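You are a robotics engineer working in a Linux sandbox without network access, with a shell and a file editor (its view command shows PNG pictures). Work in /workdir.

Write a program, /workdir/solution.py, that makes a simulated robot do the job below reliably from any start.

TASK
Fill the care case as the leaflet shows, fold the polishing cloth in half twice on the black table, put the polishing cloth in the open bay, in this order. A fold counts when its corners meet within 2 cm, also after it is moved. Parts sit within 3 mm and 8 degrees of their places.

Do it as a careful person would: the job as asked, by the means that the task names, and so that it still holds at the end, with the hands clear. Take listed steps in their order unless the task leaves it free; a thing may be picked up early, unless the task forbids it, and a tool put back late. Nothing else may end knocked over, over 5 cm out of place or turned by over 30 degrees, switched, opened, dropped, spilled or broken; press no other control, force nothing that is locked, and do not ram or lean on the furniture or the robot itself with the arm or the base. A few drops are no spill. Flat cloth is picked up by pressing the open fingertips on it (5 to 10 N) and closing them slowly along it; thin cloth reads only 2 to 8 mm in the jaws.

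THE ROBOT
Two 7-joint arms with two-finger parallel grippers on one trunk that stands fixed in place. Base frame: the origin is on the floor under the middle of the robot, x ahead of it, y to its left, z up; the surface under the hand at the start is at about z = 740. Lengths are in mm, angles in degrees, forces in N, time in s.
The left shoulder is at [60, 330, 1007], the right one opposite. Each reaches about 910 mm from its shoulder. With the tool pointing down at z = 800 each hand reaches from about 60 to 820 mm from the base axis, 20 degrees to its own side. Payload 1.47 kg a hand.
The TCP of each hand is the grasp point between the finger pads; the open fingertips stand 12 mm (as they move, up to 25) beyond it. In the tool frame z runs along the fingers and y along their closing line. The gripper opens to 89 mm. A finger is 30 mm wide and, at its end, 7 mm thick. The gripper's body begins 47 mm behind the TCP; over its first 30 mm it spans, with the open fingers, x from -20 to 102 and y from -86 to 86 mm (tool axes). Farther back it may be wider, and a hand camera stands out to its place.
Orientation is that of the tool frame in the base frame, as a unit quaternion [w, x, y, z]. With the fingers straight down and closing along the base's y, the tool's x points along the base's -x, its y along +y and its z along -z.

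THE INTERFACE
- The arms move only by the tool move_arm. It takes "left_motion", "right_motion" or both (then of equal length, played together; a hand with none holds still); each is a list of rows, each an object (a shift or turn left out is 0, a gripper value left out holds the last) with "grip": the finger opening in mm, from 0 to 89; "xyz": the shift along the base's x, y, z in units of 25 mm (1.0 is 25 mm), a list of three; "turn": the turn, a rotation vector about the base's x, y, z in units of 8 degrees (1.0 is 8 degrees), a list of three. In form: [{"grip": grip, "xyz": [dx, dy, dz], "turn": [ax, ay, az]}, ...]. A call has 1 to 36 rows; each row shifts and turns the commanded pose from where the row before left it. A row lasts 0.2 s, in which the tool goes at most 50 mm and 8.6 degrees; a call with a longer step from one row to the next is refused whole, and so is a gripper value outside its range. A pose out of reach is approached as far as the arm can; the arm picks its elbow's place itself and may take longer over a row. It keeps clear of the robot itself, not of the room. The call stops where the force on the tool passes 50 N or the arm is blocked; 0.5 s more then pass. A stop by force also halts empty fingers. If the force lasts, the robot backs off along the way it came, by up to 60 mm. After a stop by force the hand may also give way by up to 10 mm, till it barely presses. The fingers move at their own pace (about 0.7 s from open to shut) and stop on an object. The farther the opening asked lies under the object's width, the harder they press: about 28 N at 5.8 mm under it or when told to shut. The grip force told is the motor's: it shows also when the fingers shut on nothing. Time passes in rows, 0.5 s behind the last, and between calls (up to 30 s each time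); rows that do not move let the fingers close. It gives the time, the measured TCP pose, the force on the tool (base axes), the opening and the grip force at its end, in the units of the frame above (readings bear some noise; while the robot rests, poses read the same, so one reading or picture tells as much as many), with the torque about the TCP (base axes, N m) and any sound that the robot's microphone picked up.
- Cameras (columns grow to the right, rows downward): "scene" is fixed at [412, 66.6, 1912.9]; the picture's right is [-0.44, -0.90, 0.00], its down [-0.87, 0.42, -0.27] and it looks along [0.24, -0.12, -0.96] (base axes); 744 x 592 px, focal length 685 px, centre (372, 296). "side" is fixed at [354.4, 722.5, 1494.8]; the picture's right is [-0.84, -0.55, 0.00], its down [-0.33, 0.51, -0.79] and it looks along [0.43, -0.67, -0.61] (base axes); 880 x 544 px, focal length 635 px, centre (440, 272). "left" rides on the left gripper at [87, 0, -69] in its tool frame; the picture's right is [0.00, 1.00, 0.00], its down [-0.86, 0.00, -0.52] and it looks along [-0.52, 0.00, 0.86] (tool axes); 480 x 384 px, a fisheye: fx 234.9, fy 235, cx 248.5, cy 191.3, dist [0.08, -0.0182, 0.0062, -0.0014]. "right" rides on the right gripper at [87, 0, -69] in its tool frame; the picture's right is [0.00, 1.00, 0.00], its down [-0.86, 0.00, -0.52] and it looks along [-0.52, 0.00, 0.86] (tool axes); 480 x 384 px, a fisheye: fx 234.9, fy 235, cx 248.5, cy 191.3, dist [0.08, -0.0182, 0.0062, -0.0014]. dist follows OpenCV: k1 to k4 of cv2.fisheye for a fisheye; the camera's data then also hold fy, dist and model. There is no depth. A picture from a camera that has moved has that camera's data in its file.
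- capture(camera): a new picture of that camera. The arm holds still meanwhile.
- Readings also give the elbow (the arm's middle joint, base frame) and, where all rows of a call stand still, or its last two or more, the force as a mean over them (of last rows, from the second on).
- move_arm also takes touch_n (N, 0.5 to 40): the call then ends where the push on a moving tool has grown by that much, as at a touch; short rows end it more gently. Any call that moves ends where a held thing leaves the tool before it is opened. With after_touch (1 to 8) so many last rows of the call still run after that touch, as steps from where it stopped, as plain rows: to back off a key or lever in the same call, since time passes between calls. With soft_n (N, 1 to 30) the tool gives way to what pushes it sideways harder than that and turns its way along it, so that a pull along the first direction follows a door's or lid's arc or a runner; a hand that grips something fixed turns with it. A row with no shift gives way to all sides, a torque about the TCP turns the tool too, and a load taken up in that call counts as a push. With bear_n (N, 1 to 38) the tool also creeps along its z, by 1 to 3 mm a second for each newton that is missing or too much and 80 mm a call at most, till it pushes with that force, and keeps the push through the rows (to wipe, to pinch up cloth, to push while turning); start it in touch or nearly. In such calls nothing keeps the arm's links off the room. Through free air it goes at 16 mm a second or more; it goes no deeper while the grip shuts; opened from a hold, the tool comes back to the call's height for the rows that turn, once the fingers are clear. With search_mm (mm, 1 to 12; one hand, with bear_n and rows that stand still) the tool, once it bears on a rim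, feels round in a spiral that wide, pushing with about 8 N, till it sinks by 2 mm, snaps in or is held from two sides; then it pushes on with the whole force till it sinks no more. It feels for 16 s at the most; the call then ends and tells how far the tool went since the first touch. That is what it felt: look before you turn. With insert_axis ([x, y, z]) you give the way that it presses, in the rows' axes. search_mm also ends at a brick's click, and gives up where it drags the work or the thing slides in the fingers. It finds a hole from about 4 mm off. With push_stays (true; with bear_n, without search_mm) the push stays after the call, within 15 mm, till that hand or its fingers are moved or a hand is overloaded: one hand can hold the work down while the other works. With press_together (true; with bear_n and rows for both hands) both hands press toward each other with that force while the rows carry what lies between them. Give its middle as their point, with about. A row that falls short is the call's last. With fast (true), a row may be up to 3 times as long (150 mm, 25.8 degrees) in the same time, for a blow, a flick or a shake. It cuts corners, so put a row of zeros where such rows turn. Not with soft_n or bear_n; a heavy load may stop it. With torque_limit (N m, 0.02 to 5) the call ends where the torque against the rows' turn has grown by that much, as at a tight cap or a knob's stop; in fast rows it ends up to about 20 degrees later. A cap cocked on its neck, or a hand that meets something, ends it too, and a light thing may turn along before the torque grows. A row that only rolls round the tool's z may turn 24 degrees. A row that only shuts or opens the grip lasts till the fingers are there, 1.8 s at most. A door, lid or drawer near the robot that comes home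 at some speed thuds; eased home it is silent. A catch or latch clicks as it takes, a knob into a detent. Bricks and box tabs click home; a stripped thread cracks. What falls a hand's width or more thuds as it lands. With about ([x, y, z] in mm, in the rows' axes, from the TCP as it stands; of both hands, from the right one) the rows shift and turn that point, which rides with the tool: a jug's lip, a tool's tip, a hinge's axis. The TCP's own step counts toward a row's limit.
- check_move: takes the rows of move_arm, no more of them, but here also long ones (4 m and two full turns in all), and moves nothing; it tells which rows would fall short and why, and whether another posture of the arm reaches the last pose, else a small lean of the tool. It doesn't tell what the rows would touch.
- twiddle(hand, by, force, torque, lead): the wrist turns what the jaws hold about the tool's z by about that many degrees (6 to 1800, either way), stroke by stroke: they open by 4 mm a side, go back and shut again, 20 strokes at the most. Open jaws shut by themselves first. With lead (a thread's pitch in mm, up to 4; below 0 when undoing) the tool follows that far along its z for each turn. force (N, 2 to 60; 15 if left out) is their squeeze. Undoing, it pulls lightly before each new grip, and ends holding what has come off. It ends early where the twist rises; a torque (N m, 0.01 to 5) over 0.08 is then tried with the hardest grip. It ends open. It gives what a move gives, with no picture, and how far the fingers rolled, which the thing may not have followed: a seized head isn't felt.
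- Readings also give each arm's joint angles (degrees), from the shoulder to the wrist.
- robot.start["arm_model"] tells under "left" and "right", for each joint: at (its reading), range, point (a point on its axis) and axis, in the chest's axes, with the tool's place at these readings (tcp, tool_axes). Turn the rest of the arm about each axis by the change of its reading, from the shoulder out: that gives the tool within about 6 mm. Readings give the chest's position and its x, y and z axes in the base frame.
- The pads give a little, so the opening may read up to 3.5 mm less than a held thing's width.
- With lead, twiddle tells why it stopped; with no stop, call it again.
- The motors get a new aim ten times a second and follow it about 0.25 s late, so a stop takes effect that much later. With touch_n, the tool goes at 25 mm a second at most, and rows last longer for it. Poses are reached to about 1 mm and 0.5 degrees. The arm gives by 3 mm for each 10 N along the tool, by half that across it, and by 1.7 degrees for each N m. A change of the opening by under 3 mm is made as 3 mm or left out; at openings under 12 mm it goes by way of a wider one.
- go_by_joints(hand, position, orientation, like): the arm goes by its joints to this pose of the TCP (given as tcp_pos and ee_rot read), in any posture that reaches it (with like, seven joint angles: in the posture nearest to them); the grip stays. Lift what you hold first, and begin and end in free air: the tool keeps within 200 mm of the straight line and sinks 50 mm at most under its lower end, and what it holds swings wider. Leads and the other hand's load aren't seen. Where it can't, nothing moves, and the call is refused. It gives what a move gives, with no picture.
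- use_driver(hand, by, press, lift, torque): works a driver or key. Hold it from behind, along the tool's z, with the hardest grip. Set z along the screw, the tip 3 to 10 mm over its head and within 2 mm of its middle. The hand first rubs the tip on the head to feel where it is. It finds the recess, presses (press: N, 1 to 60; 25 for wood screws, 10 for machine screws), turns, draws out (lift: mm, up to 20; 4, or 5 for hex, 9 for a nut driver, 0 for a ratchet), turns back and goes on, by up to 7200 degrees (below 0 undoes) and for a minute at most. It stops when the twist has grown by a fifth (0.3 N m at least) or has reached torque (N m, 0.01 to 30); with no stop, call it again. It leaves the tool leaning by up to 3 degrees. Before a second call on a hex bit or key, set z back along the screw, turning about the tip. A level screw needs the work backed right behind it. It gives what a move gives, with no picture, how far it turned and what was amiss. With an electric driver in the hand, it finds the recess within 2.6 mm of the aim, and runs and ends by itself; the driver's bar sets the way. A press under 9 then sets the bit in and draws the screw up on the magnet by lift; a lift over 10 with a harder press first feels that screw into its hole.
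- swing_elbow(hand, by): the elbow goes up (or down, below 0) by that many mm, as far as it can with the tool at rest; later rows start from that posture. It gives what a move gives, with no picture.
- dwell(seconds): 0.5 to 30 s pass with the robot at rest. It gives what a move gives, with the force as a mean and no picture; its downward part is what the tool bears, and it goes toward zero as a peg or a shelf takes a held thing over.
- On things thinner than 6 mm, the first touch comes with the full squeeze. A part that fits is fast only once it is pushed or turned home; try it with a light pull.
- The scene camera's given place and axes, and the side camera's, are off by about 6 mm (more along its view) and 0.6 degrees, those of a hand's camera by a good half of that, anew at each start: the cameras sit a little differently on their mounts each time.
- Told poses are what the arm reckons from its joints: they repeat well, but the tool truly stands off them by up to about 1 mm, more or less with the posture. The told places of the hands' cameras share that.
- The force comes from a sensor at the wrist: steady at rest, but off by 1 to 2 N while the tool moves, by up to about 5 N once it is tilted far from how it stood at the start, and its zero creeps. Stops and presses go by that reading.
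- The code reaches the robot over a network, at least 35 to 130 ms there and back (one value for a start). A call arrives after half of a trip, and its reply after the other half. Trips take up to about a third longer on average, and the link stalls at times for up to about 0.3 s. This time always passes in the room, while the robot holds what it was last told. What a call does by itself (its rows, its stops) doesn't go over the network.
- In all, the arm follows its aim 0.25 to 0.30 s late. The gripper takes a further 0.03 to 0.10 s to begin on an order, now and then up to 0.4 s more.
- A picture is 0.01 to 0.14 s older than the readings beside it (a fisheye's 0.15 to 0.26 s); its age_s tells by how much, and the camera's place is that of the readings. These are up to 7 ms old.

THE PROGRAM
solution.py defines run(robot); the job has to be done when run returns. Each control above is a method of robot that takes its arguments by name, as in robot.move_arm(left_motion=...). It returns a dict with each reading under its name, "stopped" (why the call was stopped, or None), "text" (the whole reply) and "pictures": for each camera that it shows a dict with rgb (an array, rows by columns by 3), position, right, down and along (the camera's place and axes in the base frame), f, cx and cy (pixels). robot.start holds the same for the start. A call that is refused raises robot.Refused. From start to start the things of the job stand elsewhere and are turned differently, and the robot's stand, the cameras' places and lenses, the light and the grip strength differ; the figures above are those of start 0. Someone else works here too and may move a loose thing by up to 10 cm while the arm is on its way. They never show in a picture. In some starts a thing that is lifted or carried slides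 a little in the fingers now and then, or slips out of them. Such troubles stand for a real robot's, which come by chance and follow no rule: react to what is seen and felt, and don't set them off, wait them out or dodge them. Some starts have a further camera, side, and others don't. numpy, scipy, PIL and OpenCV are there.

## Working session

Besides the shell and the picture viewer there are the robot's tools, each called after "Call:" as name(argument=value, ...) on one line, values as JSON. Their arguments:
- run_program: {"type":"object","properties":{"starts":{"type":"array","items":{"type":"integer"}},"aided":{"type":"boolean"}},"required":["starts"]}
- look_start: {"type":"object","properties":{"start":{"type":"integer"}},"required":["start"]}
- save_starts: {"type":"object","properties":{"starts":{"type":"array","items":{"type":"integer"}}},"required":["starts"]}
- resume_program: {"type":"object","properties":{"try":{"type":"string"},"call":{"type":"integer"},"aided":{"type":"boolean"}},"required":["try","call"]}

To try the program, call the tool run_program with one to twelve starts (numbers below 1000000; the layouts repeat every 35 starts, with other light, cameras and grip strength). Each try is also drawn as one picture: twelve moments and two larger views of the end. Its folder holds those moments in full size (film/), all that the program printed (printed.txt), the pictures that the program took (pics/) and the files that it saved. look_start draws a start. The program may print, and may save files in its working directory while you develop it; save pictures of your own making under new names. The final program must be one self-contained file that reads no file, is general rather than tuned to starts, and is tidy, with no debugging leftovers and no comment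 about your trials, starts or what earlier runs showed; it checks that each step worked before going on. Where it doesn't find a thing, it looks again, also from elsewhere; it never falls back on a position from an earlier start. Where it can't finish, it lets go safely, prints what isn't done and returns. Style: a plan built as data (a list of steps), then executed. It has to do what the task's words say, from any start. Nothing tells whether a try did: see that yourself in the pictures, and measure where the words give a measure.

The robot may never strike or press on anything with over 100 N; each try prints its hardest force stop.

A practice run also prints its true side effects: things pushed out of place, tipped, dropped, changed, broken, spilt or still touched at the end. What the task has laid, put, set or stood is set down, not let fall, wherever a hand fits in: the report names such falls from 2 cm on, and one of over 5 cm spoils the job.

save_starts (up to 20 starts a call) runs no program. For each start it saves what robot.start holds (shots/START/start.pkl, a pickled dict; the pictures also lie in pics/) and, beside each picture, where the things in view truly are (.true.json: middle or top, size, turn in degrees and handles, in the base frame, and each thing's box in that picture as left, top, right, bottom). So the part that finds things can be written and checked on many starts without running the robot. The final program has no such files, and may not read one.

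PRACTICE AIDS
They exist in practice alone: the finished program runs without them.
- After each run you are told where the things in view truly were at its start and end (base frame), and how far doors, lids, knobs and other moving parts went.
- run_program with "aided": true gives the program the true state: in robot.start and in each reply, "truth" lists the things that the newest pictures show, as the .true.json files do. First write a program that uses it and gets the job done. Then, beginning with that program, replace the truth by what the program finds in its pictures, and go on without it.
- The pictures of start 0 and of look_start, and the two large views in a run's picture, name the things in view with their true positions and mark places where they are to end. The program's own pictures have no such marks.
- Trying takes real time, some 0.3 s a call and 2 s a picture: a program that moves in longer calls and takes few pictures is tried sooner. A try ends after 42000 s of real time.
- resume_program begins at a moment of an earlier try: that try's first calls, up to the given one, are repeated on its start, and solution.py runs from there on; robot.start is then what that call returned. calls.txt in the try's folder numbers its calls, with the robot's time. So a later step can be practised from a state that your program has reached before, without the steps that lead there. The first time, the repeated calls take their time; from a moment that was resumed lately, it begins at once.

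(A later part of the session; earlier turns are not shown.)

Call:
run_program(starts=[287,288,289,291,294,295,296,298,528,563,598,519], aided=true)

```text
start 287: the program ran to its end; ended at 1767 s after 801 calls; force stops 0; side effects: none; picture: runs/037_start287/film.png
truly, at the start (base frame, mm): care case middle [704.0, -376.0, 760.0], turned -173.0 degrees; groove wash bottle middle [792.0, 260.0, 789.0], turned 153.0 degrees; stylus drops vial middle [583.0, 297.0, 770.0], turned 147.0 degrees; bubble level middle [549.0, 495.0, 756.0], turned 134.0 degrees; singles adapter middle [622.0, 372.0, 759.0], turned 136.0 degrees; tip putty pot middle [736.0, 412.0, 760.0], turned 29.0 degrees; groove brush middle [518.0, 378.0, 759.0], turned 147.0 degrees; polishing cloth middle [613.0, 9.0, 762.0], its own corners [[561.0, 111.0, 741.0], [623.0, 16.0, 741.0], [703.0, -14.0, 754.0], [546.0, -1.0, 741.0]], 20% lying open; black table top [750.0, -20.0, 740.0], turned -90.0 degrees; open bay top [697.0, -316.0, 748.0], turned -173.0 degrees
truly, at the end (base frame, mm): care case middle [704.0, -377.0, 760.0], turned -173.0 degrees; groove wash bottle middle [789.0, -498.0, 797.0], turned 87.0 degrees; stylus drops vial middle [790.0, -433.0, 778.0], turned 90.0 degrees; bubble level middle [719.0, -506.0, 764.0], turned -15.0 degrees; singles adapter middle [649.0, -514.0, 767.0], turned 75.0 degrees; tip putty pot middle [635.0, -452.0, 768.0], turned -48.0 degrees; groove brush middle [712.0, -442.0, 767.0], turned -174.0 degrees; polishing cloth middle [710.0, -299.0, 759.0], its own corners [[642.0, -243.0, 761.0], [629.0, -248.0, 749.0], [634.0, -249.0, 751.0], [618.0, -253.0, 761.0]], 23% lying open; black table top [750.0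, -20.0, 740.0], turned -90.0 degrees; open bay top [697.0, -316.0, 748.0], turned -173.0 degrees
All done.

start 288: the program ran to its end; ended at 5914 s after 2708 calls; force stops 1, the hardest at 50 N; side effects: care cloth on the floor; picture: runs/037_start288/film.png
truly, at the start (base frame, mm): care case middle [673.0, -273.0, 760.0], turned 19.0 degrees; groove wash bottle middle [614.0, 468.0, 789.0], turned -74.0 degrees; stylus drops vial middle [480.0, 73.0, 770.0], turned -110.0 degrees; bubble level middle [759.0, 297.0, 756.0], turned 19.0 degrees; singles adapter middle [530.0, 228.0, 759.0], turned 104.0 degrees; tip putty pot middle [607.0, 357.0, 760.0], turned 91.0 degrees; groove brush middle [472.0, 507.0, 759.0], turned 51.0 degrees; polishing cloth middle [617.0, 133.0, 759.0], its own corners [[592.0, 246.0, 741.0], [604.0, 152.0, 741.0], [721.0, 57.0, 741.0], [527.0, 112.0, 741.0]], 26% lying open; black table top [750.0, 80.0, 740.0], turned -90.0 degrees; open bay top [693.0, -331.0, 748.0], turned 19.0 degrees
truly, at the end (base frame, mm): care case middle [673.0, -273.0, 760.0], turned 19.0 degrees; groove wash bottle middle [564.0, -173.0, 797.0], turned -146.0 degrees; stylus drops vial middle [576.0, -237.0, 778.0], turned -135.0 degrees; bubble level middle [631.0, -149.0, 764.0], turned -63.0 degrees; singles adapter middle [698.0, -127.0, 767.0], turned 93.0 degrees; tip putty pot middle [726.0, -186.0, 768.0], turned 43.0 degrees; groove brush middle [652.0, -210.0, 767.0], turned 19.0 degrees; polishing cloth middle [250.0, -593.0, 13.0], its own corners [[237.0, -527.0, 1.0], [285.0, -501.0, 14.0], [303.0, -530.0, 3.0], [322.0, -559.0, 1.0]], 25% lying open; black table top [750.0, 80.0, 740.0], turned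 -90.0 degrees; open bay top [693.0, -331.0, 748.0], turned 19.0 degrees

spread the cloth: the cloth is not wholly in view
spread the cloth: the cloth is not wholly in view
spread the cloth: the cloth is not wholly in view
spread the cloth: the cloth is not wholly in view
spread the cloth: the cloth is not wholly in view
spread the cloth: the cloth is not wholly in view
spread the cloth: the cloth is not wholly in view
spread the cloth: the cloth is not wholly in view
spread the cloth: the cloth is not wholly in view
spread the cloth: the cloth is not wholly in view
spread the cloth: the cloth is not wholly in view
spread the cloth: the cloth is not wholly in view
spread the cloth: the cloth is not wholly in view
spread the cloth: the cloth is not wholly in view
spread the cloth: the cloth is not wholly in view
spread the cloth: the cloth is not wholly in view
spread the cloth: the cloth is not wholly in view
spread the cloth: the cloth is not wholly in view
spread the cloth: the cloth is not wholly in view
spread the cloth: the cloth is not wholly in view
spread the cloth: the cloth is not wholly in view
spread the cloth: the cloth is not wholly in view
spread the cloth: the cloth is not wholly in view
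spread the cloth: the cloth is not wholly in view
spread the cloth: the cloth is not wholly in view
spread the cloth: the cloth is not wholly in view
spread the cloth: the cloth is not wholly in view
spread the cloth: the cloth is not wholly in view
spread the cloth: the cloth is not wholly in view
spread the cloth: the cloth is not wholly in view
spread the cloth: the cloth is not wholly in view
spread the cloth: the cloth is not wholly in view
spread the cloth: the cloth is not wholly in view
spread the cloth: the cloth is not wholly in view
spread the cloth: the cloth is not wholly in view
spread the cloth: the cloth is not wholly in view
spread the cloth: the cloth is not wholly in view
spread the cloth: the cloth is not wholly in view
spread the cloth: the cloth is not wholly in view
spread the cloth: the cloth is not wholly in view
spread the cloth: the cloth is not wholly in view
spread the cloth: the cloth is not wholly in view
spread the cloth: the cloth is not wholly in view
spread the cloth: the cloth is not wholly in view
spread the cloth: the cloth is not wholly in view
spread the cloth: the cloth is not wholly in view
Not done: spread the cloth; fold the cloth; slide the halved cloth to the edge; fold the cloth again; slide the folded cloth to the edge; put the cloth in the bay; draw the cloth off the bay's walls

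start 289: the program ran to its end; ended at 2652 s after 1156 calls; force stops 0; side effects: none; picture: runs/037_start289/film.png
truly, at the start (base frame, mm): care case middle [677.0, -228.0, 760.0], turned 2.0 degrees; groove wash bottle middle [582.0, 236.0, 789.0], turned 120.0 degrees; stylus drops vial middle [494.0, 360.0, 770.0], turned -30.0 degrees; bubble level middle [604.0, 407.0, 756.0], turned 157.0 degrees; singles adapter middle [782.0, 80.0, 759.0], turned -25.0 degrees; tip putty pot middle [759.0, 208.0, 760.0], turned -59.0 degrees; groove brush middle [763.0, 363.0, 759.0], turned 42.0 degrees; polishing cloth middle [614.0, 101.0, 764.0], its own corners [[581.0, 209.0, 742.0], [616.0, 95.0, 741.0], [710.0, 60.0, 750.0], [556.0, 139.0, 770.0]], 19% lying open; black table top [800.0, 30.0, 740.0], turned -90.0 degrees; open bay top [679.0, -289.0, 748.0], turned 2.0 degrees
truly, at the end (base frame, mm): care case middle [677.0, -228.0, 760.0], turned 2.0 degrees; groove wash bottle middle [603.0, -101.0, 797.0], turned 93.0 degrees; stylus drops vial middle [595.0, -165.0, 778.0], turned 14.0 degrees; bubble level middle [674.0, -98.0, 764.0], turned 150.0 degrees; singles adapter middle [743.0, -96.0, 767.0], turned -3.0 degrees; tip putty pot middle [754.0, -160.0, 768.0], turned -126.0 degrees; groove brush middle [675.0, -162.0, 767.0], turned 1.0 degrees; polishing cloth middle [690.0, -297.0, 753.0], its own corners [[619.0, -371.0, 755.0], [637.0, -349.0, 749.0], [620.0, -363.0, 749.0], [608.0, -363.0, 762.0]], 27% lying open; black table top [800.0, 30.0, 740.0], turned -90.0 degrees; open bay top [679.0, -289.0, 748.0], turned 2.0 degrees
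spread the cloth: the fingers closed without the cloth
spread the cloth: the fingers closed without the cloth
All done.

start 291: the program ran to its end; ended at 2813 s after 1312 calls; force stops 0; side effects: none; picture: runs/037_start291/film.png
truly, at the start (base frame, mm): care case middle [546.0, -489.0, 760.0], turned 49.0 degrees; groove wash bottle middle [716.0, 121.0, 789.0], turned -60.0 degrees; stylus drops vial middle [600.0, 79.0, 770.0], turned 20.0 degrees; bubble level middle [582.0, 315.0, 756.0], turned -85.0 degrees; singles adapter middle [337.0, 358.0, 759.0], turned 172.0 degrees; tip putty pot middle [351.0, 119.0, 760.0], turned 74.0 degrees; groove brush middle [454.0, 239.0, 759.0], turned 34.0 degrees; polishing cloth middle [524.0, -28.0, 762.0], its own corners [[490.0, 80.0, 741.0], [539.0, -22.0, 741.0], [616.0, -46.0, 741.0], [448.0, -37.0, 742.0]], 21% lying open; black table top [650.0, -120.0, 740.0], turned -90.0 degrees; open bay top [592.0, -530.0, 748.0], turned 49.0 degrees
truly, at the end (base frame, mm): care case middle [547.0, -490.0, 760.0], turned 49.0 degrees; groove wash bottle middle [403.0, -456.0, 797.0], turned -54.0 degrees; stylus drops vial middle [444.0, -506.0, 778.0], turned -52.0 degrees; bubble level middle [449.0, -404.0, 764.0], turned -143.0 degrees; singles adapter middle [495.0, -351.0, 767.0], turned 75.0 degrees; tip putty pot middle [550.0, -387.0, 768.0], turned 16.0 degrees; groove brush middle [497.0, -445.0, 767.0], turned 49.0 degrees; polishing cloth middle [522.0, 52.0, 742.0], its own corners [[398.0, 224.0, 741.0], [669.0, 179.0, 751.0], [647.0, -121.0, 742.0], [356.0, -87.0, 744.0]], 98% lying open; black table top [650.0, -120.0, 740.0], turned -90.0 degrees; open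 bay top [592.0, -530.0, 748.0], turned 49.0 degrees
seat the bubble level: stopped in row 16 (right hand): the held thing left the tool; the commanded pose is now the measured one
seat the bubble level: stopped in row 5 (right hand): the held thing left the tool; the commanded pose is now the measured one
Not done: spread the cloth; fold the cloth; slide the halved cloth to the edge; fold the cloth again; slide the folded cloth to the edge; put the cloth in the bay; draw the cloth off the bay's walls

start 294: the program ran to its end; ended at 1130 s after 514 calls; force stops 0; side effects: none; picture: runs/037_start294/film.png
truly, at the start (base frame, mm): care case middle [563.0, -368.0, 760.0], turned -73.0 degrees; groove wash bottle middle [671.0, 210.0, 789.0], turned -76.0 degrees; stylus drops vial middle [515.0, 306.0, 770.0], turned 35.0 degrees; bubble level middle [682.0, 89.0, 756.0], turned -119.0 degrees; singles adapter middle [492.0, 33.0, 759.0], turned 92.0 degrees; tip putty pot middle [684.0, 273.0, 760.0], turned 158.0 degrees; groove brush middle [494.0, 202.0, 759.0], turned -130.0 degrees; polishing cloth middle [550.0, -45.0, 756.0], its own corners [[529.0, 66.0, 741.0], [548.0, -31.0, 741.0], [654.0, -152.0, 741.0], [442.0, -95.0, 741.0]], 30% lying open; black table top [700.0, -120.0, 740.0], turned -90.0 degrees; open bay top [505.0, -385.0, 748.0], turned -73.0 degrees
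truly, at the end (base frame, mm): care case middle [564.0, -368.0, 760.0], turned -73.0 degrees; groove wash bottle middle [668.0, -264.0, 797.0], turned -75.0 degrees; stylus drops vial middle [604.0, -272.0, 778.0], turned -84.0 degrees; bubble level middle [689.0, -331.0, 764.0], turned -116.0 degrees; singles adapter middle [709.0, -398.0, 767.0], turned 78.0 degrees; tip putty pot middle [651.0, -424.0, 768.0], turned 98.0 degrees; groove brush middle [628.0, -349.0, 767.0], turned -73.0 degrees; polishing cloth middle [514.0, -387.0, 752.0], its own corners [[555.0, -296.0, 763.0], [557.0, -296.0, 754.0], [557.0, -295.0, 756.0], [557.0, -295.0, 758.0]], 26% lying open; black table top [700.0, -120.0, 740.0], turned -90.0 degrees; open bay top [506.0, -385.0, 748.0], turned -73.0 degrees
All done.

start 295: the program ran to its end; ended at 2558 s after 1160 calls; force stops 0; side effects: none; picture: runs/037_start295/film.png
truly, at the start (base frame, mm): care case middle [739.0, -316.0, 760.0], turned -87.0 degrees; groove wash bottle middle [690.0, 411.0, 789.0], turned 18.0 degrees; stylus drops vial middle [532.0, 200.0, 770.0], turned 94.0 degrees; bubble level middle [558.0, 418.0, 756.0], turned 110.0 degrees; singles adapter middle [745.0, 150.0, 759.0], turned -117.0 degrees; tip putty pot middle [522.0, 308.0, 760.0], turned -44.0 degrees; groove brush middle [567.0, 500.0, 759.0], turned 43.0 degrees; polishing cloth middle [635.0, 50.0, 761.0], its own corners [[639.0, 188.0, 742.0], [644.0, 49.0, 741.0], [735.0, -5.0, 741.0], [544.0, 51.0, 741.0]], 22% lying open; black table top [800.0, -20.0, 740.0], turned -90.0 degrees; open bay top [678.0, -320.0, 748.0], turned -87.0 degrees
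truly, at the end (base frame, mm): care case middle [739.0, -316.0, 760.0], turned -86.0 degrees; groove wash bottle middle [865.0, -238.0, 797.0], turned -54.0 degrees; stylus drops vial middle [801.0, -232.0, 778.0], turned 65.0 degrees; bubble level middle [870.0, -308.0, 764.0], turned 29.0 degrees; singles adapter middle [874.0, -378.0, 767.0], turned -177.0 degrees; tip putty pot middle [811.0, -390.0, 768.0], turned -100.0 degrees; groove brush middle [806.0, -312.0, 767.0], turned 94.0 degrees; polishing cloth middle [617.0, 10.0, 743.0], its own corners [[455.0, -133.0, 741.0], [470.0, 163.0, 743.0], [783.0, 150.0, 744.0], [744.0, -142.0, 745.0]], 96% lying open; black table top [800.0, -20.0, 740.0], turned -90.0 degrees; open bay top [679.0, -320.0, 748.0], turned -86.0 degrees
Not done: spread the cloth; fold the cloth; slide the halved cloth to the edge; fold the cloth again; slide the folded cloth to the edge; put the cloth in the bay; draw the cloth off the bay's walls

start 296: the program ran to its end; ended at 1756 s after 860 calls; force stops 0; side effects: none; picture: runs/037_start296/film.png
truly, at the start (base frame, mm): care case middle [647.0, -325.0, 760.0], turned -101.0 degrees; groove wash bottle middle [655.0, 257.0, 789.0], turned -107.0 degrees; stylus drops vial middle [661.0, 151.0, 770.0], turned -95.0 degrees; bubble level middle [507.0, 268.0, 756.0], turned -156.0 degrees; singles adapter middle [457.0, 410.0, 759.0], turned 103.0 degrees; tip putty pot middle [584.0, 304.0, 760.0], turned 41.0 degrees; groove brush middle [424.0, 294.0, 759.0], turned -100.0 degrees; polishing cloth middle [547.0, 35.0, 759.0], its own corners [[520.0, 149.0, 741.0], [543.0, 56.0, 741.0], [651.0, -69.0, 741.0], [453.0, 19.0, 741.0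]], 29% lying open; black table top [700.0, -20.0, 740.0], turned -90.0 degrees; open bay top [587.0, -314.0, 748.0], turned -101.0 degrees
truly, at the end (base frame, mm): care case middle [647.0, -325.0, 760.0], turned -101.0 degrees; groove wash bottle middle [788.0, -280.0, 797.0], turned -169.0 degrees; stylus drops vial middle [726.0, -258.0, 778.0], turned -116.0 degrees; bubble level middle [775.0, -349.0, 764.0], turned 150.0 degrees; singles adapter middle [763.0, -417.0, 767.0], turned -7.0 degrees; tip putty pot middle [698.0, -414.0, 768.0], turned -45.0 degrees; groove brush middle [712.0, -337.0, 767.0], turned -101.0 degrees; polishing cloth middle [580.0, -302.0, 752.0], its own corners [[495.0, -362.0, 758.0], [506.0, -359.0, 750.0], [505.0, -363.0, 752.0], [494.0, -362.0, 756.0]], 27% lying open; black table top [700.0, -20.0, 740.0], turned -90.0 degrees; open bay top [587.0, -314.0, 748.0], turned -101.0 degrees
seat the wash bottle: the wash bottle does not go into its pocket
seat the wash bottle: stopped in row 5 (right hand): the held thing left the tool; the commanded pose is now the measured one
All done.

start 298: the program ran to its end; ended at 2474 s after 1151 calls; force stops 0; side effects: none; picture: runs/037_start298/film.png
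truly, at the start (base frame, mm): care case middle [626.0, -256.0, 760.0], turned -55.0 degrees; groove wash bottle middle [708.0, 340.0, 789.0], turned 88.0 degrees; stylus drops vial middle [494.0, 293.0, 770.0], turned -13.0 degrees; bubble level middle [613.0, 352.0, 756.0], turned -61.0 degrees; singles adapter middle [435.0, 277.0, 759.0], turned 166.0 degrees; tip putty pot middle [780.0, 224.0, 760.0], turned -170.0 degrees; groove brush middle [584.0, 488.0, 759.0], turned 28.0 degrees; polishing cloth middle [549.0, 130.0, 761.0], its own corners [[516.0, 244.0, 741.0], [554.0, 137.0, 741.0], [655.0, 49.0, 765.0], [514.0, 143.0, 753.0]], 21% lying open; black table top [700.0, 30.0, 740.0], turned -90.0 degrees; open bay top [576.0, -291.0, 748.0], turned -55.0 degrees
truly, at the end (base frame, mm): care case middle [626.0, -256.0, 760.0], turned -55.0 degrees; groove wash bottle middle [692.0, -124.0, 797.0], turned 25.0 degrees; stylus drops vial middle [634.0, -153.0, 778.0], turned -22.0 degrees; bubble level middle [733.0, -181.0, 764.0], turned -97.0 degrees; singles adapter middle [773.0, -239.0, 767.0], turned 81.0 degrees; tip putty pot middle [726.0, -281.0, 768.0], turned 130.0 degrees; groove brush middle [680.0, -217.0, 767.0], turned -55.0 degrees; polishing cloth middle [585.0, -291.0, 756.0], its own corners [[593.0, -190.0, 752.0], [590.0, -193.0, 756.0], [589.0, -191.0, 758.0], [588.0, -204.0, 770.0]], 25% lying open; black table top [700.0, 30.0, 740.0], turned -90.0 degrees; open bay top [576.0, -291.0, 748.0], turned -55.0 degrees
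seat the bubble level: the fingers closed without the bubble level
All done.

start 528: the program ran to its end; ended at 824 s after 432 calls; force stops 0; side effects: none; picture: runs/037_start528/film.png
truly, at the start (base frame, mm): care case middle [523.0, -183.0, 760.0], turned -2.0 degrees; groove wash bottle middle [438.0, 592.0, 789.0], turned -61.0 degrees; stylus drops vial middle [383.0, 299.0, 770.0], turned -146.0 degrees; bubble level middle [541.0, 310.0, 756.0], turned -108.0 degrees; singles adapter middle [751.0, 386.0, 759.0], turned 17.0 degrees; tip putty pot middle [669.0, 585.0, 760.0], turned -111.0 degrees; groove brush middle [492.0, 412.0, 759.0], turned 31.0 degrees; polishing cloth middle [500.0, 155.0, 756.0], its own corners [[479.0, 266.0, 741.0], [499.0, 169.0, 741.0], [604.0, 48.0, 741.0], [392.0, 105.0, 741.0]], 30% lying open; black table top [650.0, 80.0, 740.0], turned -90.0 degrees; open bay top [521.0, -244.0, 748.0], turned -2.0 degrees
truly, at the end (base frame, mm): care case middle [523.0, -183.0, 760.0], turned -2.0 degrees; groove wash bottle middle [458.0, -51.0, 797.0], turned -125.0 degrees; stylus drops vial middle [445.0, -115.0, 778.0], turned -106.0 degrees; bubble level middle [528.0, -53.0, 764.0], turned -66.0 degrees; singles adapter middle [598.0, -56.0, 767.0], turned -90.0 degrees; tip putty pot middle [604.0, -120.0, 768.0], turned 129.0 degrees; groove brush middle [526.0, -117.0, 767.0], turned -1.0 degrees; polishing cloth middle [524.0, -236.0, 752.0], its own corners [[449.0, -166.0, 752.0], [447.0, -171.0, 756.0], [449.0, -175.0, 758.0], [451.0, -167.0, 749.0]], 26% lying open; black table top [650.0, 80.0, 740.0], turned -90.0 degrees; open bay top [521.0, -244.0, 748.0], turned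 -2.0 degrees
seat the groove brush: the hand met something on its way down to the groove brush
All done.

start 563: the program ran to its end; ended at 942 s after 483 calls; force stops 0; side effects: none; picture: runs/037_start563/film.png
truly, at the start (base frame, mm): care case middle [523.0, -183.0, 760.0], turned -2.0 degrees; groove wash bottle middle [438.0, 592.0, 789.0], turned -61.0 degrees; stylus drops vial middle [383.0, 299.0, 770.0], turned -146.0 degrees; bubble level middle [541.0, 310.0, 756.0], turned -108.0 degrees; singles adapter middle [751.0, 386.0, 759.0], turned 17.0 degrees; tip putty pot middle [669.0, 585.0, 760.0], turned -111.0 degrees; groove brush middle [492.0, 412.0, 759.0], turned 31.0 degrees; polishing cloth middle [500.0, 155.0, 756.0], its own corners [[479.0, 266.0, 741.0], [499.0, 169.0, 741.0], [604.0, 48.0, 741.0], [392.0, 105.0, 741.0]], 30% lying open; black table top [650.0, 80.0, 740.0], turned -90.0 degrees; open bay top [521.0, -244.0, 748.0], turned -2.0 degrees
truly, at the end (base frame, mm): care case middle [523.0, -183.0, 760.0], turned -2.0 degrees; groove wash bottle middle [457.0, -52.0, 797.0], turned -126.0 degrees; stylus drops vial middle [445.0, -115.0, 778.0], turned -104.0 degrees; bubble level middle [528.0, -53.0, 764.0], turned -66.0 degrees; singles adapter middle [597.0, -56.0, 767.0], turned 0.0 degrees; tip putty pot middle [604.0, -120.0, 768.0], turned 130.0 degrees; groove brush middle [525.0, -117.0, 767.0], turned -2.0 degrees; polishing cloth middle [520.0, -236.0, 755.0], its own corners [[459.0, -164.0, 757.0], [436.0, -171.0, 749.0], [435.0, -172.0, 774.0], [461.0, -165.0, 753.0]], 25% lying open; black table top [650.0, 80.0, 740.0], turned -90.0 degrees; open bay top [521.0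, -244.0, 748.0], turned -2.0 degrees
seat the groove brush: stopped in row 4 (right hand): the held thing left the tool; the commanded pose is now the measured one
put the cloth in the bay: the fingers did not get all of the cloth's layers
All done.

start 598: the program ran to its end; ended at 758 s after 397 calls; force stops 0; side effects: none; picture: runs/037_start598/film.png
truly, at the start (base frame, mm): care case middle [523.0, -183.0, 760.0], turned -2.0 degrees; groove wash bottle middle [438.0, 592.0, 789.0], turned -61.0 degrees; stylus drops vial middle [383.0, 299.0, 770.0], turned -146.0 degrees; bubble level middle [541.0, 310.0, 756.0], turned -108.0 degrees; singles adapter middle [751.0, 386.0, 759.0], turned 17.0 degrees; tip putty pot middle [669.0, 585.0, 760.0], turned -111.0 degrees; groove brush middle [492.0, 412.0, 759.0], turned 31.0 degrees; polishing cloth middle [500.0, 155.0, 756.0], its own corners [[479.0, 266.0, 741.0], [499.0, 169.0, 741.0], [604.0, 48.0, 741.0], [392.0, 105.0, 741.0]], 30% lying open; black table top [650.0, 80.0, 740.0], turned -90.0 degrees; open bay top [521.0, -244.0, 748.0], turned -2.0 degrees
truly, at the end (base frame, mm): care case middle [523.0, -183.0, 760.0], turned -2.0 degrees; groove wash bottle middle [458.0, -51.0, 797.0], turned -121.0 degrees; stylus drops vial middle [445.0, -115.0, 778.0], turned -102.0 degrees; bubble level middle [527.0, -53.0, 764.0], turned -66.0 degrees; singles adapter middle [597.0, -54.0, 767.0], turned -104.0 degrees; tip putty pot middle [604.0, -120.0, 768.0], turned 130.0 degrees; groove brush middle [525.0, -118.0, 767.0], turned -2.0 degrees; polishing cloth middle [528.0, -234.0, 751.0], its own corners [[449.0, -165.0, 751.0], [446.0, -174.0, 757.0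], [456.0, -170.0, 756.0], [450.0, -167.0, 749.0]], 26% lying open; black table top [650.0, 80.0, 740.0], turned -90.0 degrees; open bay top [521.0, -244.0, 748.0], turned -2.0 degrees
All done.

start 519: the program ran to its end; ended at 1223 s after 570 calls; force stops 0; side effects: none; picture: runs/037_start519/film.png
truly, at the start (base frame, mm): care case middle [455.0, -385.0, 760.0], turned -103.0 degrees; groove wash bottle middle [548.0, 383.0, 789.0], turned -123.0 degrees; stylus drops vial middle [467.0, 406.0, 770.0], turned -74.0 degrees; bubble level middle [366.0, 276.0, 756.0], turned -20.0 degrees; singles adapter middle [680.0, 269.0, 759.0], turned -86.0 degrees; tip putty pot middle [463.0, 169.0, 760.0], turned -116.0 degrees; groove brush middle [276.0, 227.0, 759.0], turned 131.0 degrees; polishing cloth middle [374.0, -26.0, 761.0], its own corners [[337.0, 88.0, 741.0], [346.0, -30.0, 741.0], [460.0, -72.0, 748.0], [310.0, -10.0, 741.0]], 24% lying open; black table top [550.0, -120.0, 740.0], turned -90.0 degrees; open bay top [396.0, -371.0, 748.0], turned -103.0 degrees; care kit leaflet middle [757.0, -151.0, 873.0], turned -91.0 degrees
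truly, at the end (base frame, mm): care case middle [455.0, -385.0, 760.0], turned -103.0 degrees; groove wash bottle middle [599.0, -348.0, 797.0], turned -141.0 degrees; stylus drops vial middle [538.0, -324.0, 778.0], turned 179.0 degrees; bubble level middle [582.0, -415.0, 764.0], turned -17.0 degrees; singles adapter middle [566.0, -485.0, 767.0], turned -162.0 degrees; tip putty pot middle [502.0, -477.0, 768.0], turned 170.0 degrees; groove brush middle [520.0, -401.0, 767.0], turned 76.0 degrees; polishing cloth middle [373.0, -365.0, 759.0], its own corners [[350.0, -272.0, 749.0], [342.0, -287.0, 767.0], [349.0, -269.0, 760.0], [348.0, -270.0, 756.0]], 22% lying open; black table top [550.0, -120.0, 740.0], turned -90.0 degrees; open bay top [396.0, -371.0, 748.0], turned -103.0 degrees
seat the putty pot: the fingers closed without the putty pot
spread the cloth: stopped in row 8 (left hand): the held thing left the tool; the commanded pose is now the measured one
All done.
```

```bash
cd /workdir
for s in 287 289 298 296 294 563 528 598 519; do echo == $s; grep -E "^(SEEN [24]|QUARTERED|DID (fold|put)|CLAMP|    TRUE|OPEN SIDE)" runs/037_start$s/log.txt | uniq | awk '/TRUE/{sub(/ local.*/,""); printf " %s", $0; next}{printf "\n%s", $0}' | cut -c1-150 | grep -v "^DID" | awk '/^SEEN 2/{n2++; if(n2>1) next} /^OPEN/{n2=0} {print}' ; done 2>&1 | head -150
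```

```text
== 287

OPEN SIDE -1.0
SEEN 2 [154, 298, 152, 297] whole [154, 298, 152, 297] D 2 0.5 pic 52 t705 r1214     TRUE [293, 300, 6, 9, 289, 296]
CLAMP (0, 32) {'left': ([60, 90], 2.8), 'right': ([-60, -90], 2.8)}     TRUE [201, 203, 5, 2, 203, 205]
SEEN 4 [141, 157, 140, 158] whole [141, 157, 140, 158] D 0 0.25 pic 56 t778 r1410     TRUE [10, 10, 3, 3, 9, 9]
QUARTERED True fold 1 notches [4, 2, 5, 4]
OPEN SIDE -1.0
SEEN 2 [154, 296, 156, 295] whole [154, 296, 156, 295] D -5 0.51 pic 80 t1607 r3586     TRUE [293, 300, 5, 7, 289, 296]
CLAMP (0, 32) {'left': ([63, 90], 2.5), 'right': ([-57, -90], 2.5)}     TRUE [214, 216, 6, 4, 214, 215]
SEEN 4 [149, 151, 147, 160] whole [149, 151, 147, 160] D 1 0.25 pic 84 t1680 r3730     TRUE [13, 14, 26, 3, 18, 15]
QUARTERED True fold 2 notches [2, 6, 2, 2]
SEEN 4 [146, 158, 149, 150] whole [146, 158, 149, 150] D 0 0.25 pic 85 t1701 r3791     TRUE [12, 14, 26, 3, 19, 16]
SEEN 4 [145, 157, 149, 153] whole [145, 157, 149, 153] D -1 0.25 pic 86 t1717 r3822     TRUE [11, 13, 25, 3, 18, 15]
CLAMP (0, 32) {'right': ([46, 90], 3.6)}
SEEN 4 [151, 168, 97, 155] whole [151, 168, 97, 155] D 21 0.24 pic 88 t1761 r3932     TRUE [18, 14, 26, 5, 17, 19]
== 289

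OPEN SIDE -1.0
SEEN 2 [155, 293, 154, 297] whole [155, 293, 154, 297] D 1 0.51 pic 59 t899 r1733     TRUE [282, 294, 3, 16, 280, 292]
CLAMP (0, 32) {'left': ([66, 90], 2.7), 'right': ([-54, -90], 2.7)}     TRUE [209, 218, 5, 12, 206, 215]
SEEN 4 [142, 151, 145, 155] whole [142, 151, 145, 155] D -2 0.25 pic 63 t994 r1946     TRUE [25, 8, 6, 20, 23, 10]
QUARTERED True fold 1 notches [4, 3, 3, 1]
OPEN SIDE -1.0
SEEN 2 [142, 321, 126, 316] whole [142, 321, 135, 314] D 3 0.49 pic 73 t1358 r2853     TRUE [9, 322, 317, 313, 308, 5]
OPEN SIDE -1.0
SEEN 2 [151, 317, 140, 316] whole [151, 317, 140, 316] D 6 0.52 pic 88 t1832 r3942     TRUE [17, 331, 317, 315, 301, 35]
CLAMP (0, 32) {'left': ([59, 90], 2.7), 'right': ([-61, -90], 2.3)}     TRUE [22, 242, 226, 226, 210, 39]
SEEN 4 [156, 133, 166, 156] whole [156, 127, 168, 156] D -7 0.27 pic 92 t1923 r4072     TRUE [31, 14, 43, 21, 27, 40]
QUARTERED False fold 2 notches [1, 6, 21, 7]
OPEN SIDE 1.0
SEEN 2 [155, 294, 148, 293] whole [155, 294, 152, 298] D -1 0.51 pic 112 t2461 r5146     TRUE [279, 299, 7, 23, 274, 293]
CLAMP (0, 32) {'left': ([58, 90], 2.7), 'right': ([-62, -90], 2.3)}     TRUE [199, 209, 4, 22, 201, 211]
SEEN 4 [145, 150, 151, 157] whole [145, 150, 151, 157] D 2 0.25 pic 117 t2572 r5327     TRUE [26, 9, 14, 21, 33, 16]
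QUARTERED True fold 3 notches [2, 4, 7, 4]
SEEN 4 [152, 156, 144, 148] whole [152, 156, 144, 148] D 1 0.26 pic 118 t2593 r5378     TRUE [26, 12, 16, 21, 33, 15]
SEEN 4 [150, 154, 144, 150] whole [150, 154, 144, 150] D 0 0.25 pic 119 t2609 r5405     TRUE [27, 11, 15, 21, 33, 16]
CLAMP (0, 32) {'right': ([-46, -90], 5.5)}
SEEN 4 [151, 162, 141, 154] whole [154, 169, 145, 160] D -17 0.27 pic 121 t2647 r5497     TRUE [29, 10, 15, 22, 35, 18]
== 298

OPEN SIDE 1.0
SEEN 2 [156, 294, 153, 295] whole [156, 294, 153, 295] D -3 0.51 pic 67 t1046 r1913     TRUE [295, 297, 18, 2, 286, 288]
CLAMP (0, 32) {'left': ([59, 90], 2.8), 'right': ([-61, -90], 2.8)}     TRUE [214, 216, 18, 3, 197, 199]
SEEN 4 [145, 160, 141, 154] whole [145, 160, 141, 154] D 2 0.25 pic 71 t1112 r2107     TRUE [12, 14, 11, 8, 5, 5]
QUARTERED True fold 1 notches [2, 2, 4, 2]
OPEN SIDE -1.0
SEEN 2 [127, 319, 143, 323] whole [127, 319, 143, 323] D -6 0.5 pic 80 t1405 r2709     TRUE [5, 322, 317, 317, 312, 5]
OPEN SIDE -1.0
SEEN 2 [126, 319, 141, 324] whole [139, 319, 141, 323] D -1 0.5 pic 85 t1545 r2954     TRUE [5, 320, 315, 316, 311, 5]
OPEN SIDE -1.0
SEEN 2 [142, 318, 140, 313] whole [142, 318, 140, 313] D 4 0.49 pic 116 t2320 r4297     TRUE [4, 318, 313, 317, 312, 11]
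CLAMP (0, 32) {'left': ([67, 90], 3.2), 'right': ([-53, -90], 2.8)}     TRUE [4, 225, 221, 221, 217, 9]
SEEN 4 [153, 143, 158, 146] whole [153, 143, 158, 146] D 2 0.25 pic 120 t2390 r4455     TRUE [4, 6, 25, 3, 21, 21]
QUARTERED True fold 2 notches [3, 0, 2, 3]
SEEN 4 [158, 146, 153, 143] whole [158, 146, 153, 143] D 0 0.25 pic 121 t2411 r4518     TRUE [4, 7, 23, 4, 20, 20]
SEEN 4 [157, 146, 159, 142] whole [157, 146, 159, 142] D -6 0.25 pic 122 t2428 r4556     TRUE [6, 9, 27, 4, 21, 21]
CLAMP (0, 32) {'right': ([41, 90], 8.4)}
SEEN 4 [141, 159, 152, 142] whole [143, 165, 152, 142] D -8 0.25 pic 124 t2469 r4673     TRUE [6, 7, 23, 3, 18, 18]
== 296

OPEN SIDE -1.0
SEEN 2 [156, 299, 154, 296] whole [156, 299, 154, 296] D -2 0.51 pic 64 t830 r1112     TRUE [295, 302, 8, 7, 288, 295]
CLAMP (0, 32) {'left': ([64, 90], 2.4), 'right': ([-56, -90], 2.8)}     TRUE [212, 213, 5, 3, 211, 212]
SEEN 4 [147, 151, 143, 160] whole [147, 151, 143, 160] D 1 0.25 pic 69 t915 r1285     TRUE [8, 10, 4, 4, 11, 13]
QUARTERED False fold 1 notches [2, 12, 4, 3]
OPEN SIDE 1.0
SEEN 2 [144, 318, 143, 318] whole [144, 318, 143, 318] D -2 0.5 pic 75 t1137 r2018     TRUE [6, 321, 318, 315, 312, 3]
CLAMP (0, 32) {'left': ([60, 90], 2.8), 'right': ([-60, -90], 2.8)}     TRUE [8, 230, 227, 225, 222, 4]
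SEEN 4 [156, 141, 152, 145] whole [157, 148, 152, 145] D -4 0.25 pic 79 t1202 r2179     TRUE [15, 11, 13, 18, 17, 4]
QUARTERED False fold 2 notches [3, 9, 0, 4]
OPEN SIDE -1.0
SEEN 2 [155, 299, 153, 298] whole [155, 299, 153, 298] D -2 0.51 pic 88 t1456 r2626     TRUE [295, 300, 5, 6, 291, 296]
CLAMP (0, 32) {'left': ([68, 90], 2.4), 'right': ([-52, -90], 2.8)}     TRUE [204, 205, 2, 3, 203, 203]
SEEN 4 [136, 168, 140, 158] whole [142, 169, 140, 158] D -1 0.26 pic 93 t1541 r2756     TRUE [17, 17, 4, 3, 15, 15]
QUARTERED True fold 3 notches [5, 9, 4, 3]
SEEN 4 [141, 157, 138, 166] whole [141, 157, 143, 167] D -1 0.26 pic 94 t1561 r2795     TRUE [15, 15, 3, 3, 14, 14]
SEEN 4 [146, 157, 152, 168] whole [146, 157, 152, 168] D -9 0.26 pic 95 t1576 r2821     TRUE [14, 13, 2, 4, 13, 13]
SEEN 4 [145, 156, 152, 156] whole [145, 156, 151, 163] D -5 0.26 pic 96 t1591 r2842     TRUE [13, 13, 3, 4, 12, 12]
SEEN 4 [145, 156, 149, 159] whole [145, 156, 149, 159] D -3 0.26 pic 97 t1606 r2859     TRUE [13, 13, 3, 4, 12, 12]
SEEN 4 [145, 156, 148, 166] whole [145, 156, 148, 166] D -7 0.26 pic 98 t1620 r2874     TRUE [13, 13, 3, 4, 12, 12]
SEEN 4 [144, 157, 154, 166] whole [144, 157, 154, 166] D -10 0.26 pic 99 t1634 r2890     TRUE [13, 13, 3, 4, 12, 12]
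SEEN 4 [145, 156, 146, 163] whole [145, 156, 146, 163] D -3 0.26 pic 100 t1649 r2905     TRUE [13, 13, 3, 4, 12, 12]
SEEN 4 [144, 158, 149, 156] whole [144, 158, 150, 163] D -6 0.26 pic 101 t1664 r2922     TRUE [13, 13, 2, 4, 12, 13]
SEEN 4 [146, 156, 156, 167] whole [146, 156, 156, 167] D -13 0.26 pic 102 t1679 r2939     TRUE [12, 12, 1, 4, 12, 12]
SEEN 4 [145, 156, 146, 160] whole [145, 156, 146, 160] D -1 0.26 pic 103 t1694 r2955     TRUE [12, 12, 1, 4, 12, 12]
SEEN 4 [144, 158, 156, 163] whole [144, 158, 156, 163] D -12 0.26 pic 104 t1708 r2972     TRUE [12, 11, 2, 4, 12, 12]
CLAMP (0, 32) {'right': ([51, -90], 5.2)}
SEEN 4 [160, 146, 164, 144] whole [160, 153, 167, 144] D 5 0.27 pic 106 t1749 r3077     TRUE [14, 12, 2, 5, 14, 12]
== 294

OPEN SIDE -1.0
SEEN 2 [153, 299, 155, 297] whole [153, 299, 155, 297] D -1 0.51 pic 44 t602 r968     TRUE [297, 301, 6, 4, 292, 296]
CLAMP (0, 32) {'left': ([61, 90], 2.7), 'right': ([-59, -90], 2.7)}     TRUE [211, 211, 4, 3, 207, 207]
SEEN 4 [145, 154, 146, 157] whole [145, 154, 146, 157] D 0 0.25 pic 48 t672 r1143     TRUE [6, 6, 4, 2, 4, 3]
QUARTERED True fold 1 notches [2, 1, 1, 4]
OPEN SIDE -1.0
SEEN 2 [157, 295, 157, 296] whole [157, 295, 157, 296] D 1 0.51 pic 55 t975 r2154     TRUE [295, 297, 6, 5, 290, 292]
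CLAMP (0, 32) {'left': ([64, 90], 2.7), 'right': ([-56, -90], 2.7)}     TRUE [207, 204, 2, 4, 205, 203]
SEEN 4 [145, 157, 143, 159] whole [145, 157, 143, 159] D 0 0.25 pic 59 t1044 r2327     TRUE [8, 6, 4, 2, 4, 3]
QUARTERED True fold 2 notches [2, 2, 4, 3]
SEEN 4 [144, 156, 145, 155] whole [144, 156, 145, 155] D 1 0.25 pic 60 t1065 r2374     TRUE [9, 7, 5, 2, 4, 3]
SEEN 4 [143, 155, 147, 152] whole [143, 155, 147, 152] D 0 0.25 pic 61 t1081 r2398     TRUE [10, 9, 5, 2, 6, 5]
CLAMP (0, 32) {'right': ([44, 90], 4.4)}
SEEN 4 [159, 148, 163, 145] whole [159, 148, 163, 145] D -4 0.27 pic 63 t1127 r2491     TRUE [9, 7, 5, 2, 4, 2]
== 563

OPEN SIDE -1.0
SEEN 2 [156, 297, 156, 296] whole [156, 297, 156, 296] D -2 0.51 pic 58 t747 r1057     TRUE [298, 299, 5, 3, 295, 296]
CLAMP (0, 20) {'left': ([68, 90], 12.5), 'right': ([-52, -90], 10.4)}     TRUE [213, 193, 5, 26, 215, 195]
SEEN 4 [144, 151, 157, 157] whole [144, 151, 157, 157] D 4 0.26 pic 62 t816 r1231     TRUE [27, 21, 3, 13, 28, 22]
QUARTERED True fold 1 notches [3, 3, 4, 3]
SEEN 4 [154, 152, 148, 153] whole [154, 152, 148, 153] D 3 0.26 pic 63 t836 r1299     TRUE [27, 21, 3, 11, 27, 22]
SEEN 4 [152, 152, 136, 154] whole [152, 152, 136, 154] D 9 0.25 pic 64 t852 r1339     TRUE [27, 21, 3, 14, 28, 22]
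SEEN 4 [151, 154, 135, 148] whole [151, 154, 135, 148] D 8 0.24 pic 68 t905 r1434     TRUE [29, 25, 3, 9, 28, 25]
CLAMP (0, 32) {'right': ([42, 90], 4.3)}
SEEN 4 [163, 161, 121, 162] whole [163, 161, 121, 162] D 25 0.26 pic 70 t939 r1587     TRUE [25, 30, 5, 25, 26, 34]
== 528

OPEN SIDE -1.0
SEEN 2 [157, 299, 154, 296] whole [157, 299, 154, 296] D -7 0.51 pic 52 t671 r993     TRUE [297, 301, 7, 6, 293, 297]
CLAMP (0, 20) {'left': ([69, 90], 3.0), 'right': ([-51, -90], 3.0)}     TRUE [211, 212, 7, 7, 214, 215]
SEEN 4 [139, 156, 144, 159] whole [139, 156, 144, 159] D -4 0.25 pic 56 t741 r1174     TRUE [7, 13, 3, 7, 8, 12]
QUARTERED True fold 1 notches [3, 4, 5, 3]
SEEN 4 [141, 158, 139, 157] whole [141, 158, 139, 157] D -1 0.25 pic 57 t761 r1220     TRUE [8, 14, 3, 7, 10, 14]
SEEN 4 [142, 157, 141, 157] whole [148, 157, 141, 158] D 3 0.25 pic 58 t776 r1250     TRUE [9, 14, 3, 6, 10, 13]
CLAMP (0, 32) {'right': ([45, 90], 4.4)}
SEEN 4 [144, 166, 145, 158] whole [144, 166, 145, 158] D -6 0.27 pic 60 t820 r1400     TRUE [7, 11, 4, 5, 9, 12]
== 598

OPEN SIDE -1.0
SEEN 2 [157, 294, 156, 298] whole [157, 294, 156, 298] D -5 0.51 pic 47 t604 r920     TRUE [297, 299, 7, 4, 291, 293]
CLAMP (0, 23) {'left': ([67, 90], 3.1), 'right': ([-53, -90], 2.9)}     TRUE [211, 209, 5, 4, 212, 210]
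SEEN 4 [146, 155, 143, 157] whole [146, 154, 149, 157] D 4 0.25 pic 51 t675 r1113     TRUE [13, 11, 5, 11, 11, 9]
QUARTERED True fold 1 notches [2, 3, 5, 3]
SEEN 4 [144, 154, 146, 155] whole [144, 154, 146, 155] D 0 0.25 pic 52 t695 r1178     TRUE [13, 10, 3, 10, 12, 9]
SEEN 4 [144, 157, 144, 150] whole [147, 157, 144, 156] D 4 0.25 pic 53 t710 r1204     TRUE [14, 11, 6, 11, 14, 12]
CLAMP (0, 32) {'right': ([44, 90], 4.3)}
SEEN 4 [142, 162, 146, 158] whole [142, 162, 148, 164] D -6 0.27 pic 55 t754 r1344     TRUE [11, 10, 3, 11, 11, 10]
== 519

OPEN SIDE 1.0
SEEN 2 [157, 296, 155, 295] whole [157, 296, 155, 295] D -5 0.51 pic 51 t620 r956     TRUE [297, 298, 7, 2, 293, 294]
CLAMP (0, 32) {'left': ([47, 90], 2.8)}     TRUE [209, 211, 10, 3, 210, 212]
SEEN 4 [158, 147, 153, 146] whole [158, 147, 153, 146] D -2 0.25 pic 55 t709 r1176     TRUE [6, 4, 11, 3, 6, 9]
QUARTERED True fold 1 notches [1, 4, 2, 3]
OPEN SIDE 1.0
SEEN 2 [155, 295, 156, 293] whole [155, 295, 156, 293] D -5 0.5 pic 64 t1032 r2249     TRUE [296, 301, 8, 5, 291, 296]
CLAMP (0, 32) {'left': ([49, 90], 3.2)}     TRUE [205, 211, 8, 9, 198, 204]
SEEN 4 [156, 148, 152, 145] whole [156, 148, 152, 145] D -6 0.25 pic 68 t1121 r2392     TRUE [16, 4, 5, 15, 13, 5]
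```

```bash
cd /workdir; for s in 288 291 295 289 298 287; do echo; echo == $s; grep -E "^(SEEN|QUARTERED|FETCH|SAYS|HANG|SMOOTHED|PULL|OPEN SIDE)" runs/037_start$s/log.txt | uniq | awk '/^SEEN/{for(i=1;i<=NF;i++) if($i=="pic") printf " %s(%s)", $(i-1), $(i+1); next} /^HANG/{printf " H"; next} /^SMOOTHED/{next} /^PULL/{printf " p"; next} /^FETCH/{printf " F"; next} /^OPEN/{printf " HALVE"; next} /^QUART/{printf " Q\n"; next} /not wholly/{next} {printf " <%s>", substr($0,6,60)}' | cut -c1-1500; done
```

```text
== 288
 <seat the putty pot: stopped in row 5 (left hand): the force > 0.27(42) H 0.8(43) p 0.81(44) p 0.88(45) p 0.9(46) p 1.0(47) p 1.01(48) p 1.02(49) HALVE 0.51(50) 0.51(51) 0.5(52) 0.25(54) Q
 <spread the cloth: the fingers closed without the cloth> <spread the cloth: stopped in row 14 (right hand): the held t> <Not done: spread the cloth; fold the cloth; slide the halved>

== 291
 <seat the bubble level: stopped in row 16 (right hand): the h> <seat the bubble level: stopped in row 5 (right hand): the he> 0.2(45) H 0.58(46) H 0.66(47) H 0.83(48) p 0.87(49) p 0.96(50) p 0.98(51) p 0.99(52) HALVE 0.5(53) 0.5(54) 0.49(55) 0.24(57) Q
 H 0.46(58) H 0.41(59) H 0.66(60) H 0.68(61) H 0.87(62) p 0.94(63) p 0.97(64) p 0.98(65) p 0.97(66) p 1.0(67) HALVE 0.5(68) 0.49(69) 0.49(70) 0.25(72) Q
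 H 0.2(73) H 0.28(74) H 0.44(75) H 0.67(76) H 0.85(77) p 0.89(78) p 0.98(79) p 0.99(80) p 0.98(81) p 0.89(82) p 0.92(83) p 0.85(84) p 0.96(85) p 0.97(86) p 0.97(87) H 0.87(88) p 0.91(89) p 0.91(90) p 0.9(92) p 0.93(93) p 0.97(94) p 0.97(95) p 0.97(96) H 0.88(97) p 0.91(98) p 0.9(99) p 0.93(100) p 0.89(102) p 0.95(103) p 0.96(104) p 0.97(105) p 0.97(106) p 0.97(107) H 0.72(108) p 0.71(109) p 0.71(110) p 0.72(111) p 0.72(112) H 0.86(113) p 0.95(114) p 0.96(115) p 0.89(116) p 0.94(117) p 0.9(118) p 0.94(119) p 0.96(120) p 0.97(121) p 0.96(122) p 0.97(123) p 0.97(124) p 0.98(125) p 0.99(126) p 1.0(127) p 1.0(128) p 1.0(129) H 0.83(130) p 0.9(131) p 0.98(132) p 0.95(133) p 0.93(135) p 0.95(136) p 0.97(137) p 0.98(138) <Not done: spread the cloth; fold the cloth; slide the halved>

== 295
 0.21(40) H 0.3(41) H 0.32(42) H 0.58(43) H 0.7(44) H 0.79(45) p 0.87(46) p 0.92(47) p 0.93(48) p 0.94(49) p 0.95(50) p 0.95(51) p 0.95(52) H 0.84(53) p 0.87(54) p 0.9(55) p 0.89(56) p 0.9(57) H 0.75(58) p 0.83(59) p 0.92(60) p 0.96(61) p 0.96(62) p 0.96(63) p 0.96(64) H 0.84(65) p 0.87(66) p 0.89(67) p 0.88(68) p 0.89(69) H 0.78(70) p 0.87(71) p 0.94(72) p 0.96(73) p 0.96(74) p 0.96(75) H 0.74(76) p 0.76(77) p 0.78(78) p 0.84(79) p 0.87(80) p 0.96(81) p 0.97(82) p 0.96(83) p 0.97(84) p 0.96(85) H 0.8(86) p 0.88(87) p 0.92(88) p 0.95(89) p 0.95(90) p 0.96(91) H 0.79(92) p 0.83(93) p 0.93(94) p 0.96(95) p 0.96(96) p 0.96(97) p 0.95(98) p 0.96(99) H 0.76(100) p 0.77(101) p 0.8(102) p 0.84(103) p 0.93(104) p 0.97(105) p 0.96(106) p 0.97(107) H 0.78(108) p 0.86(109) p 0.94(110) p 0.95(111) p 0.96(112) p 0.96(113) p 0.96(114) p 0.95(115) p 0.96(116) H 0.77(117) p 0.9(118) p 0.95(119) p 0.96(120) <Not done: spread the cloth; fold the cloth; slide the halved>

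== 289
 0.19(43) H 0.23(44) H 0.31(45) <spread the cloth: the fingers closed without the cloth> 0.3(47) H 0.74(48) p 0.88(49) p 0.95(50) p 0.97(51) p 0.99(52) p 0.92(53) p 0.96(54) p 0.89(55) p 0.95(56) p 0.97(57) p 0.99(58) HALVE 0.51(59) 0.5(60) 0.49(61) 0.25(63) Q
 H 0.34(64) H 0.48(65) H 0.59(66) H 0.73(67) p 0.82(68) p 0.94(69) p 0.97(70) p 0.99(71) p 0.99(72) HALVE 0.49(73) H 0.36(74) H 0.42(75) H 0.46(76) F 0.38(77) H 0.54(78) H 0.7(79) p 0.86(80) p 0.95(81) p 0.93(82) p 0.91(83) p 0.95(84) p 0.95(85) p 0.97(86) p 0.99(87) HALVE 0.52(88) 0.52(89) 0.52(90) 0.27(92) Q
 <spread the cloth: the fingers closed without the cloth> 0.25(94) H 0.66(95) H 0.73(96) p 0.84(97) p 0.89(98) p 0.92(99) p 0.93(100) p 0.91(101) p 0.94(102) p 0.97(103) p 0.97(104) p 0.98(105) p 0.98(106) p 0.98(107) H 0.94(108) p 0.97(109) p 0.99(110) p 1.0(111) HALVE 0.51(112) 0.5(113) 0.49(114) 0.49(115) 0.25(117) Q
 0.26(118) 0.25(119) 0.27(121) <All done.>

== 298
 <seat the bubble level: the fingers closed without the bubble> 0.22(45) H 0.5(46) H 0.81(47) p 0.88(48) p 0.9(49) p 0.9(50) H 0.77(51) p 0.9(52) p 0.93(53) p 0.95(54) p 0.96(55) p 0.88(56) p 0.91(57) p 0.87(58) p 0.9(59) p 0.92(60) p 0.93(61) p 0.93(62) H 0.82(63) p 0.9(64) p 0.97(65) p 1.0(66) HALVE 0.51(67) 0.5(68) 0.49(69) 0.25(71) Q
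 H 0.53(72) H 0.67(73) H 0.83(74) p 0.95(75) p 0.99(76) p 0.99(77) p 1.0(78) p 1.0(79) HALVE 0.5(80) H 0.92(81) p 1.0(82) p 1.0(83) p 1.0(84) HALVE 0.5(85) H 0.78(86) p 0.88(87) p 0.97(88) p 0.99(89) p 0.93(90) p 0.91(91) p 0.97(92) p 0.99(93) p 0.99(94) p 1.0(95) H 0.82(96) p 0.98(97) p 0.92(98) p 0.91(99) p 0.96(100) p 0.98(101) p 0.99(102) p 0.99(103) H 0.7(104) p 0.7(105) H 0.89(106) p 0.93(107) p 0.81(108) p 0.93(109) p 0.92(110) p 0.96(111) p 0.97(112) p 0.98(113) p 0.99(114) p 1.0(115) HALVE 0.49(116) 0.49(117) 0.49(118) 0.25(120) Q
 0.25(121) 0.25(122) 0.25(124) <All done.>

== 287
 0.2(44) H 0.39(45) H 0.74(46) p 0.87(47) p 0.91(48) p 0.96(49) p 0.99(50) p 1.0(51) HALVE 0.5(52) 0.49(53) 0.49(54) 0.25(56) Q
 H 0.27(57) H 0.42(58) H 0.34(59) H 0.32(60) H 0.51(61) H 0.49(62) H 0.4(63) H 0.77(64) p 0.87(65) p 0.9(66) p 0.91(67) p 0.91(68) p 0.84(69) p 0.89(70) p 0.91(71) p 0.91(72) p 0.91(73) p 0.92(74) H 0.9(75) p 0.99(76) p 1.0(77) p 1.0(78) p 1.0(79) HALVE 0.51(80) 0.5(81) 0.5(82) 0.25(84) Q
 0.25(85) 0.25(86) 0.24(88) <All done.>
```

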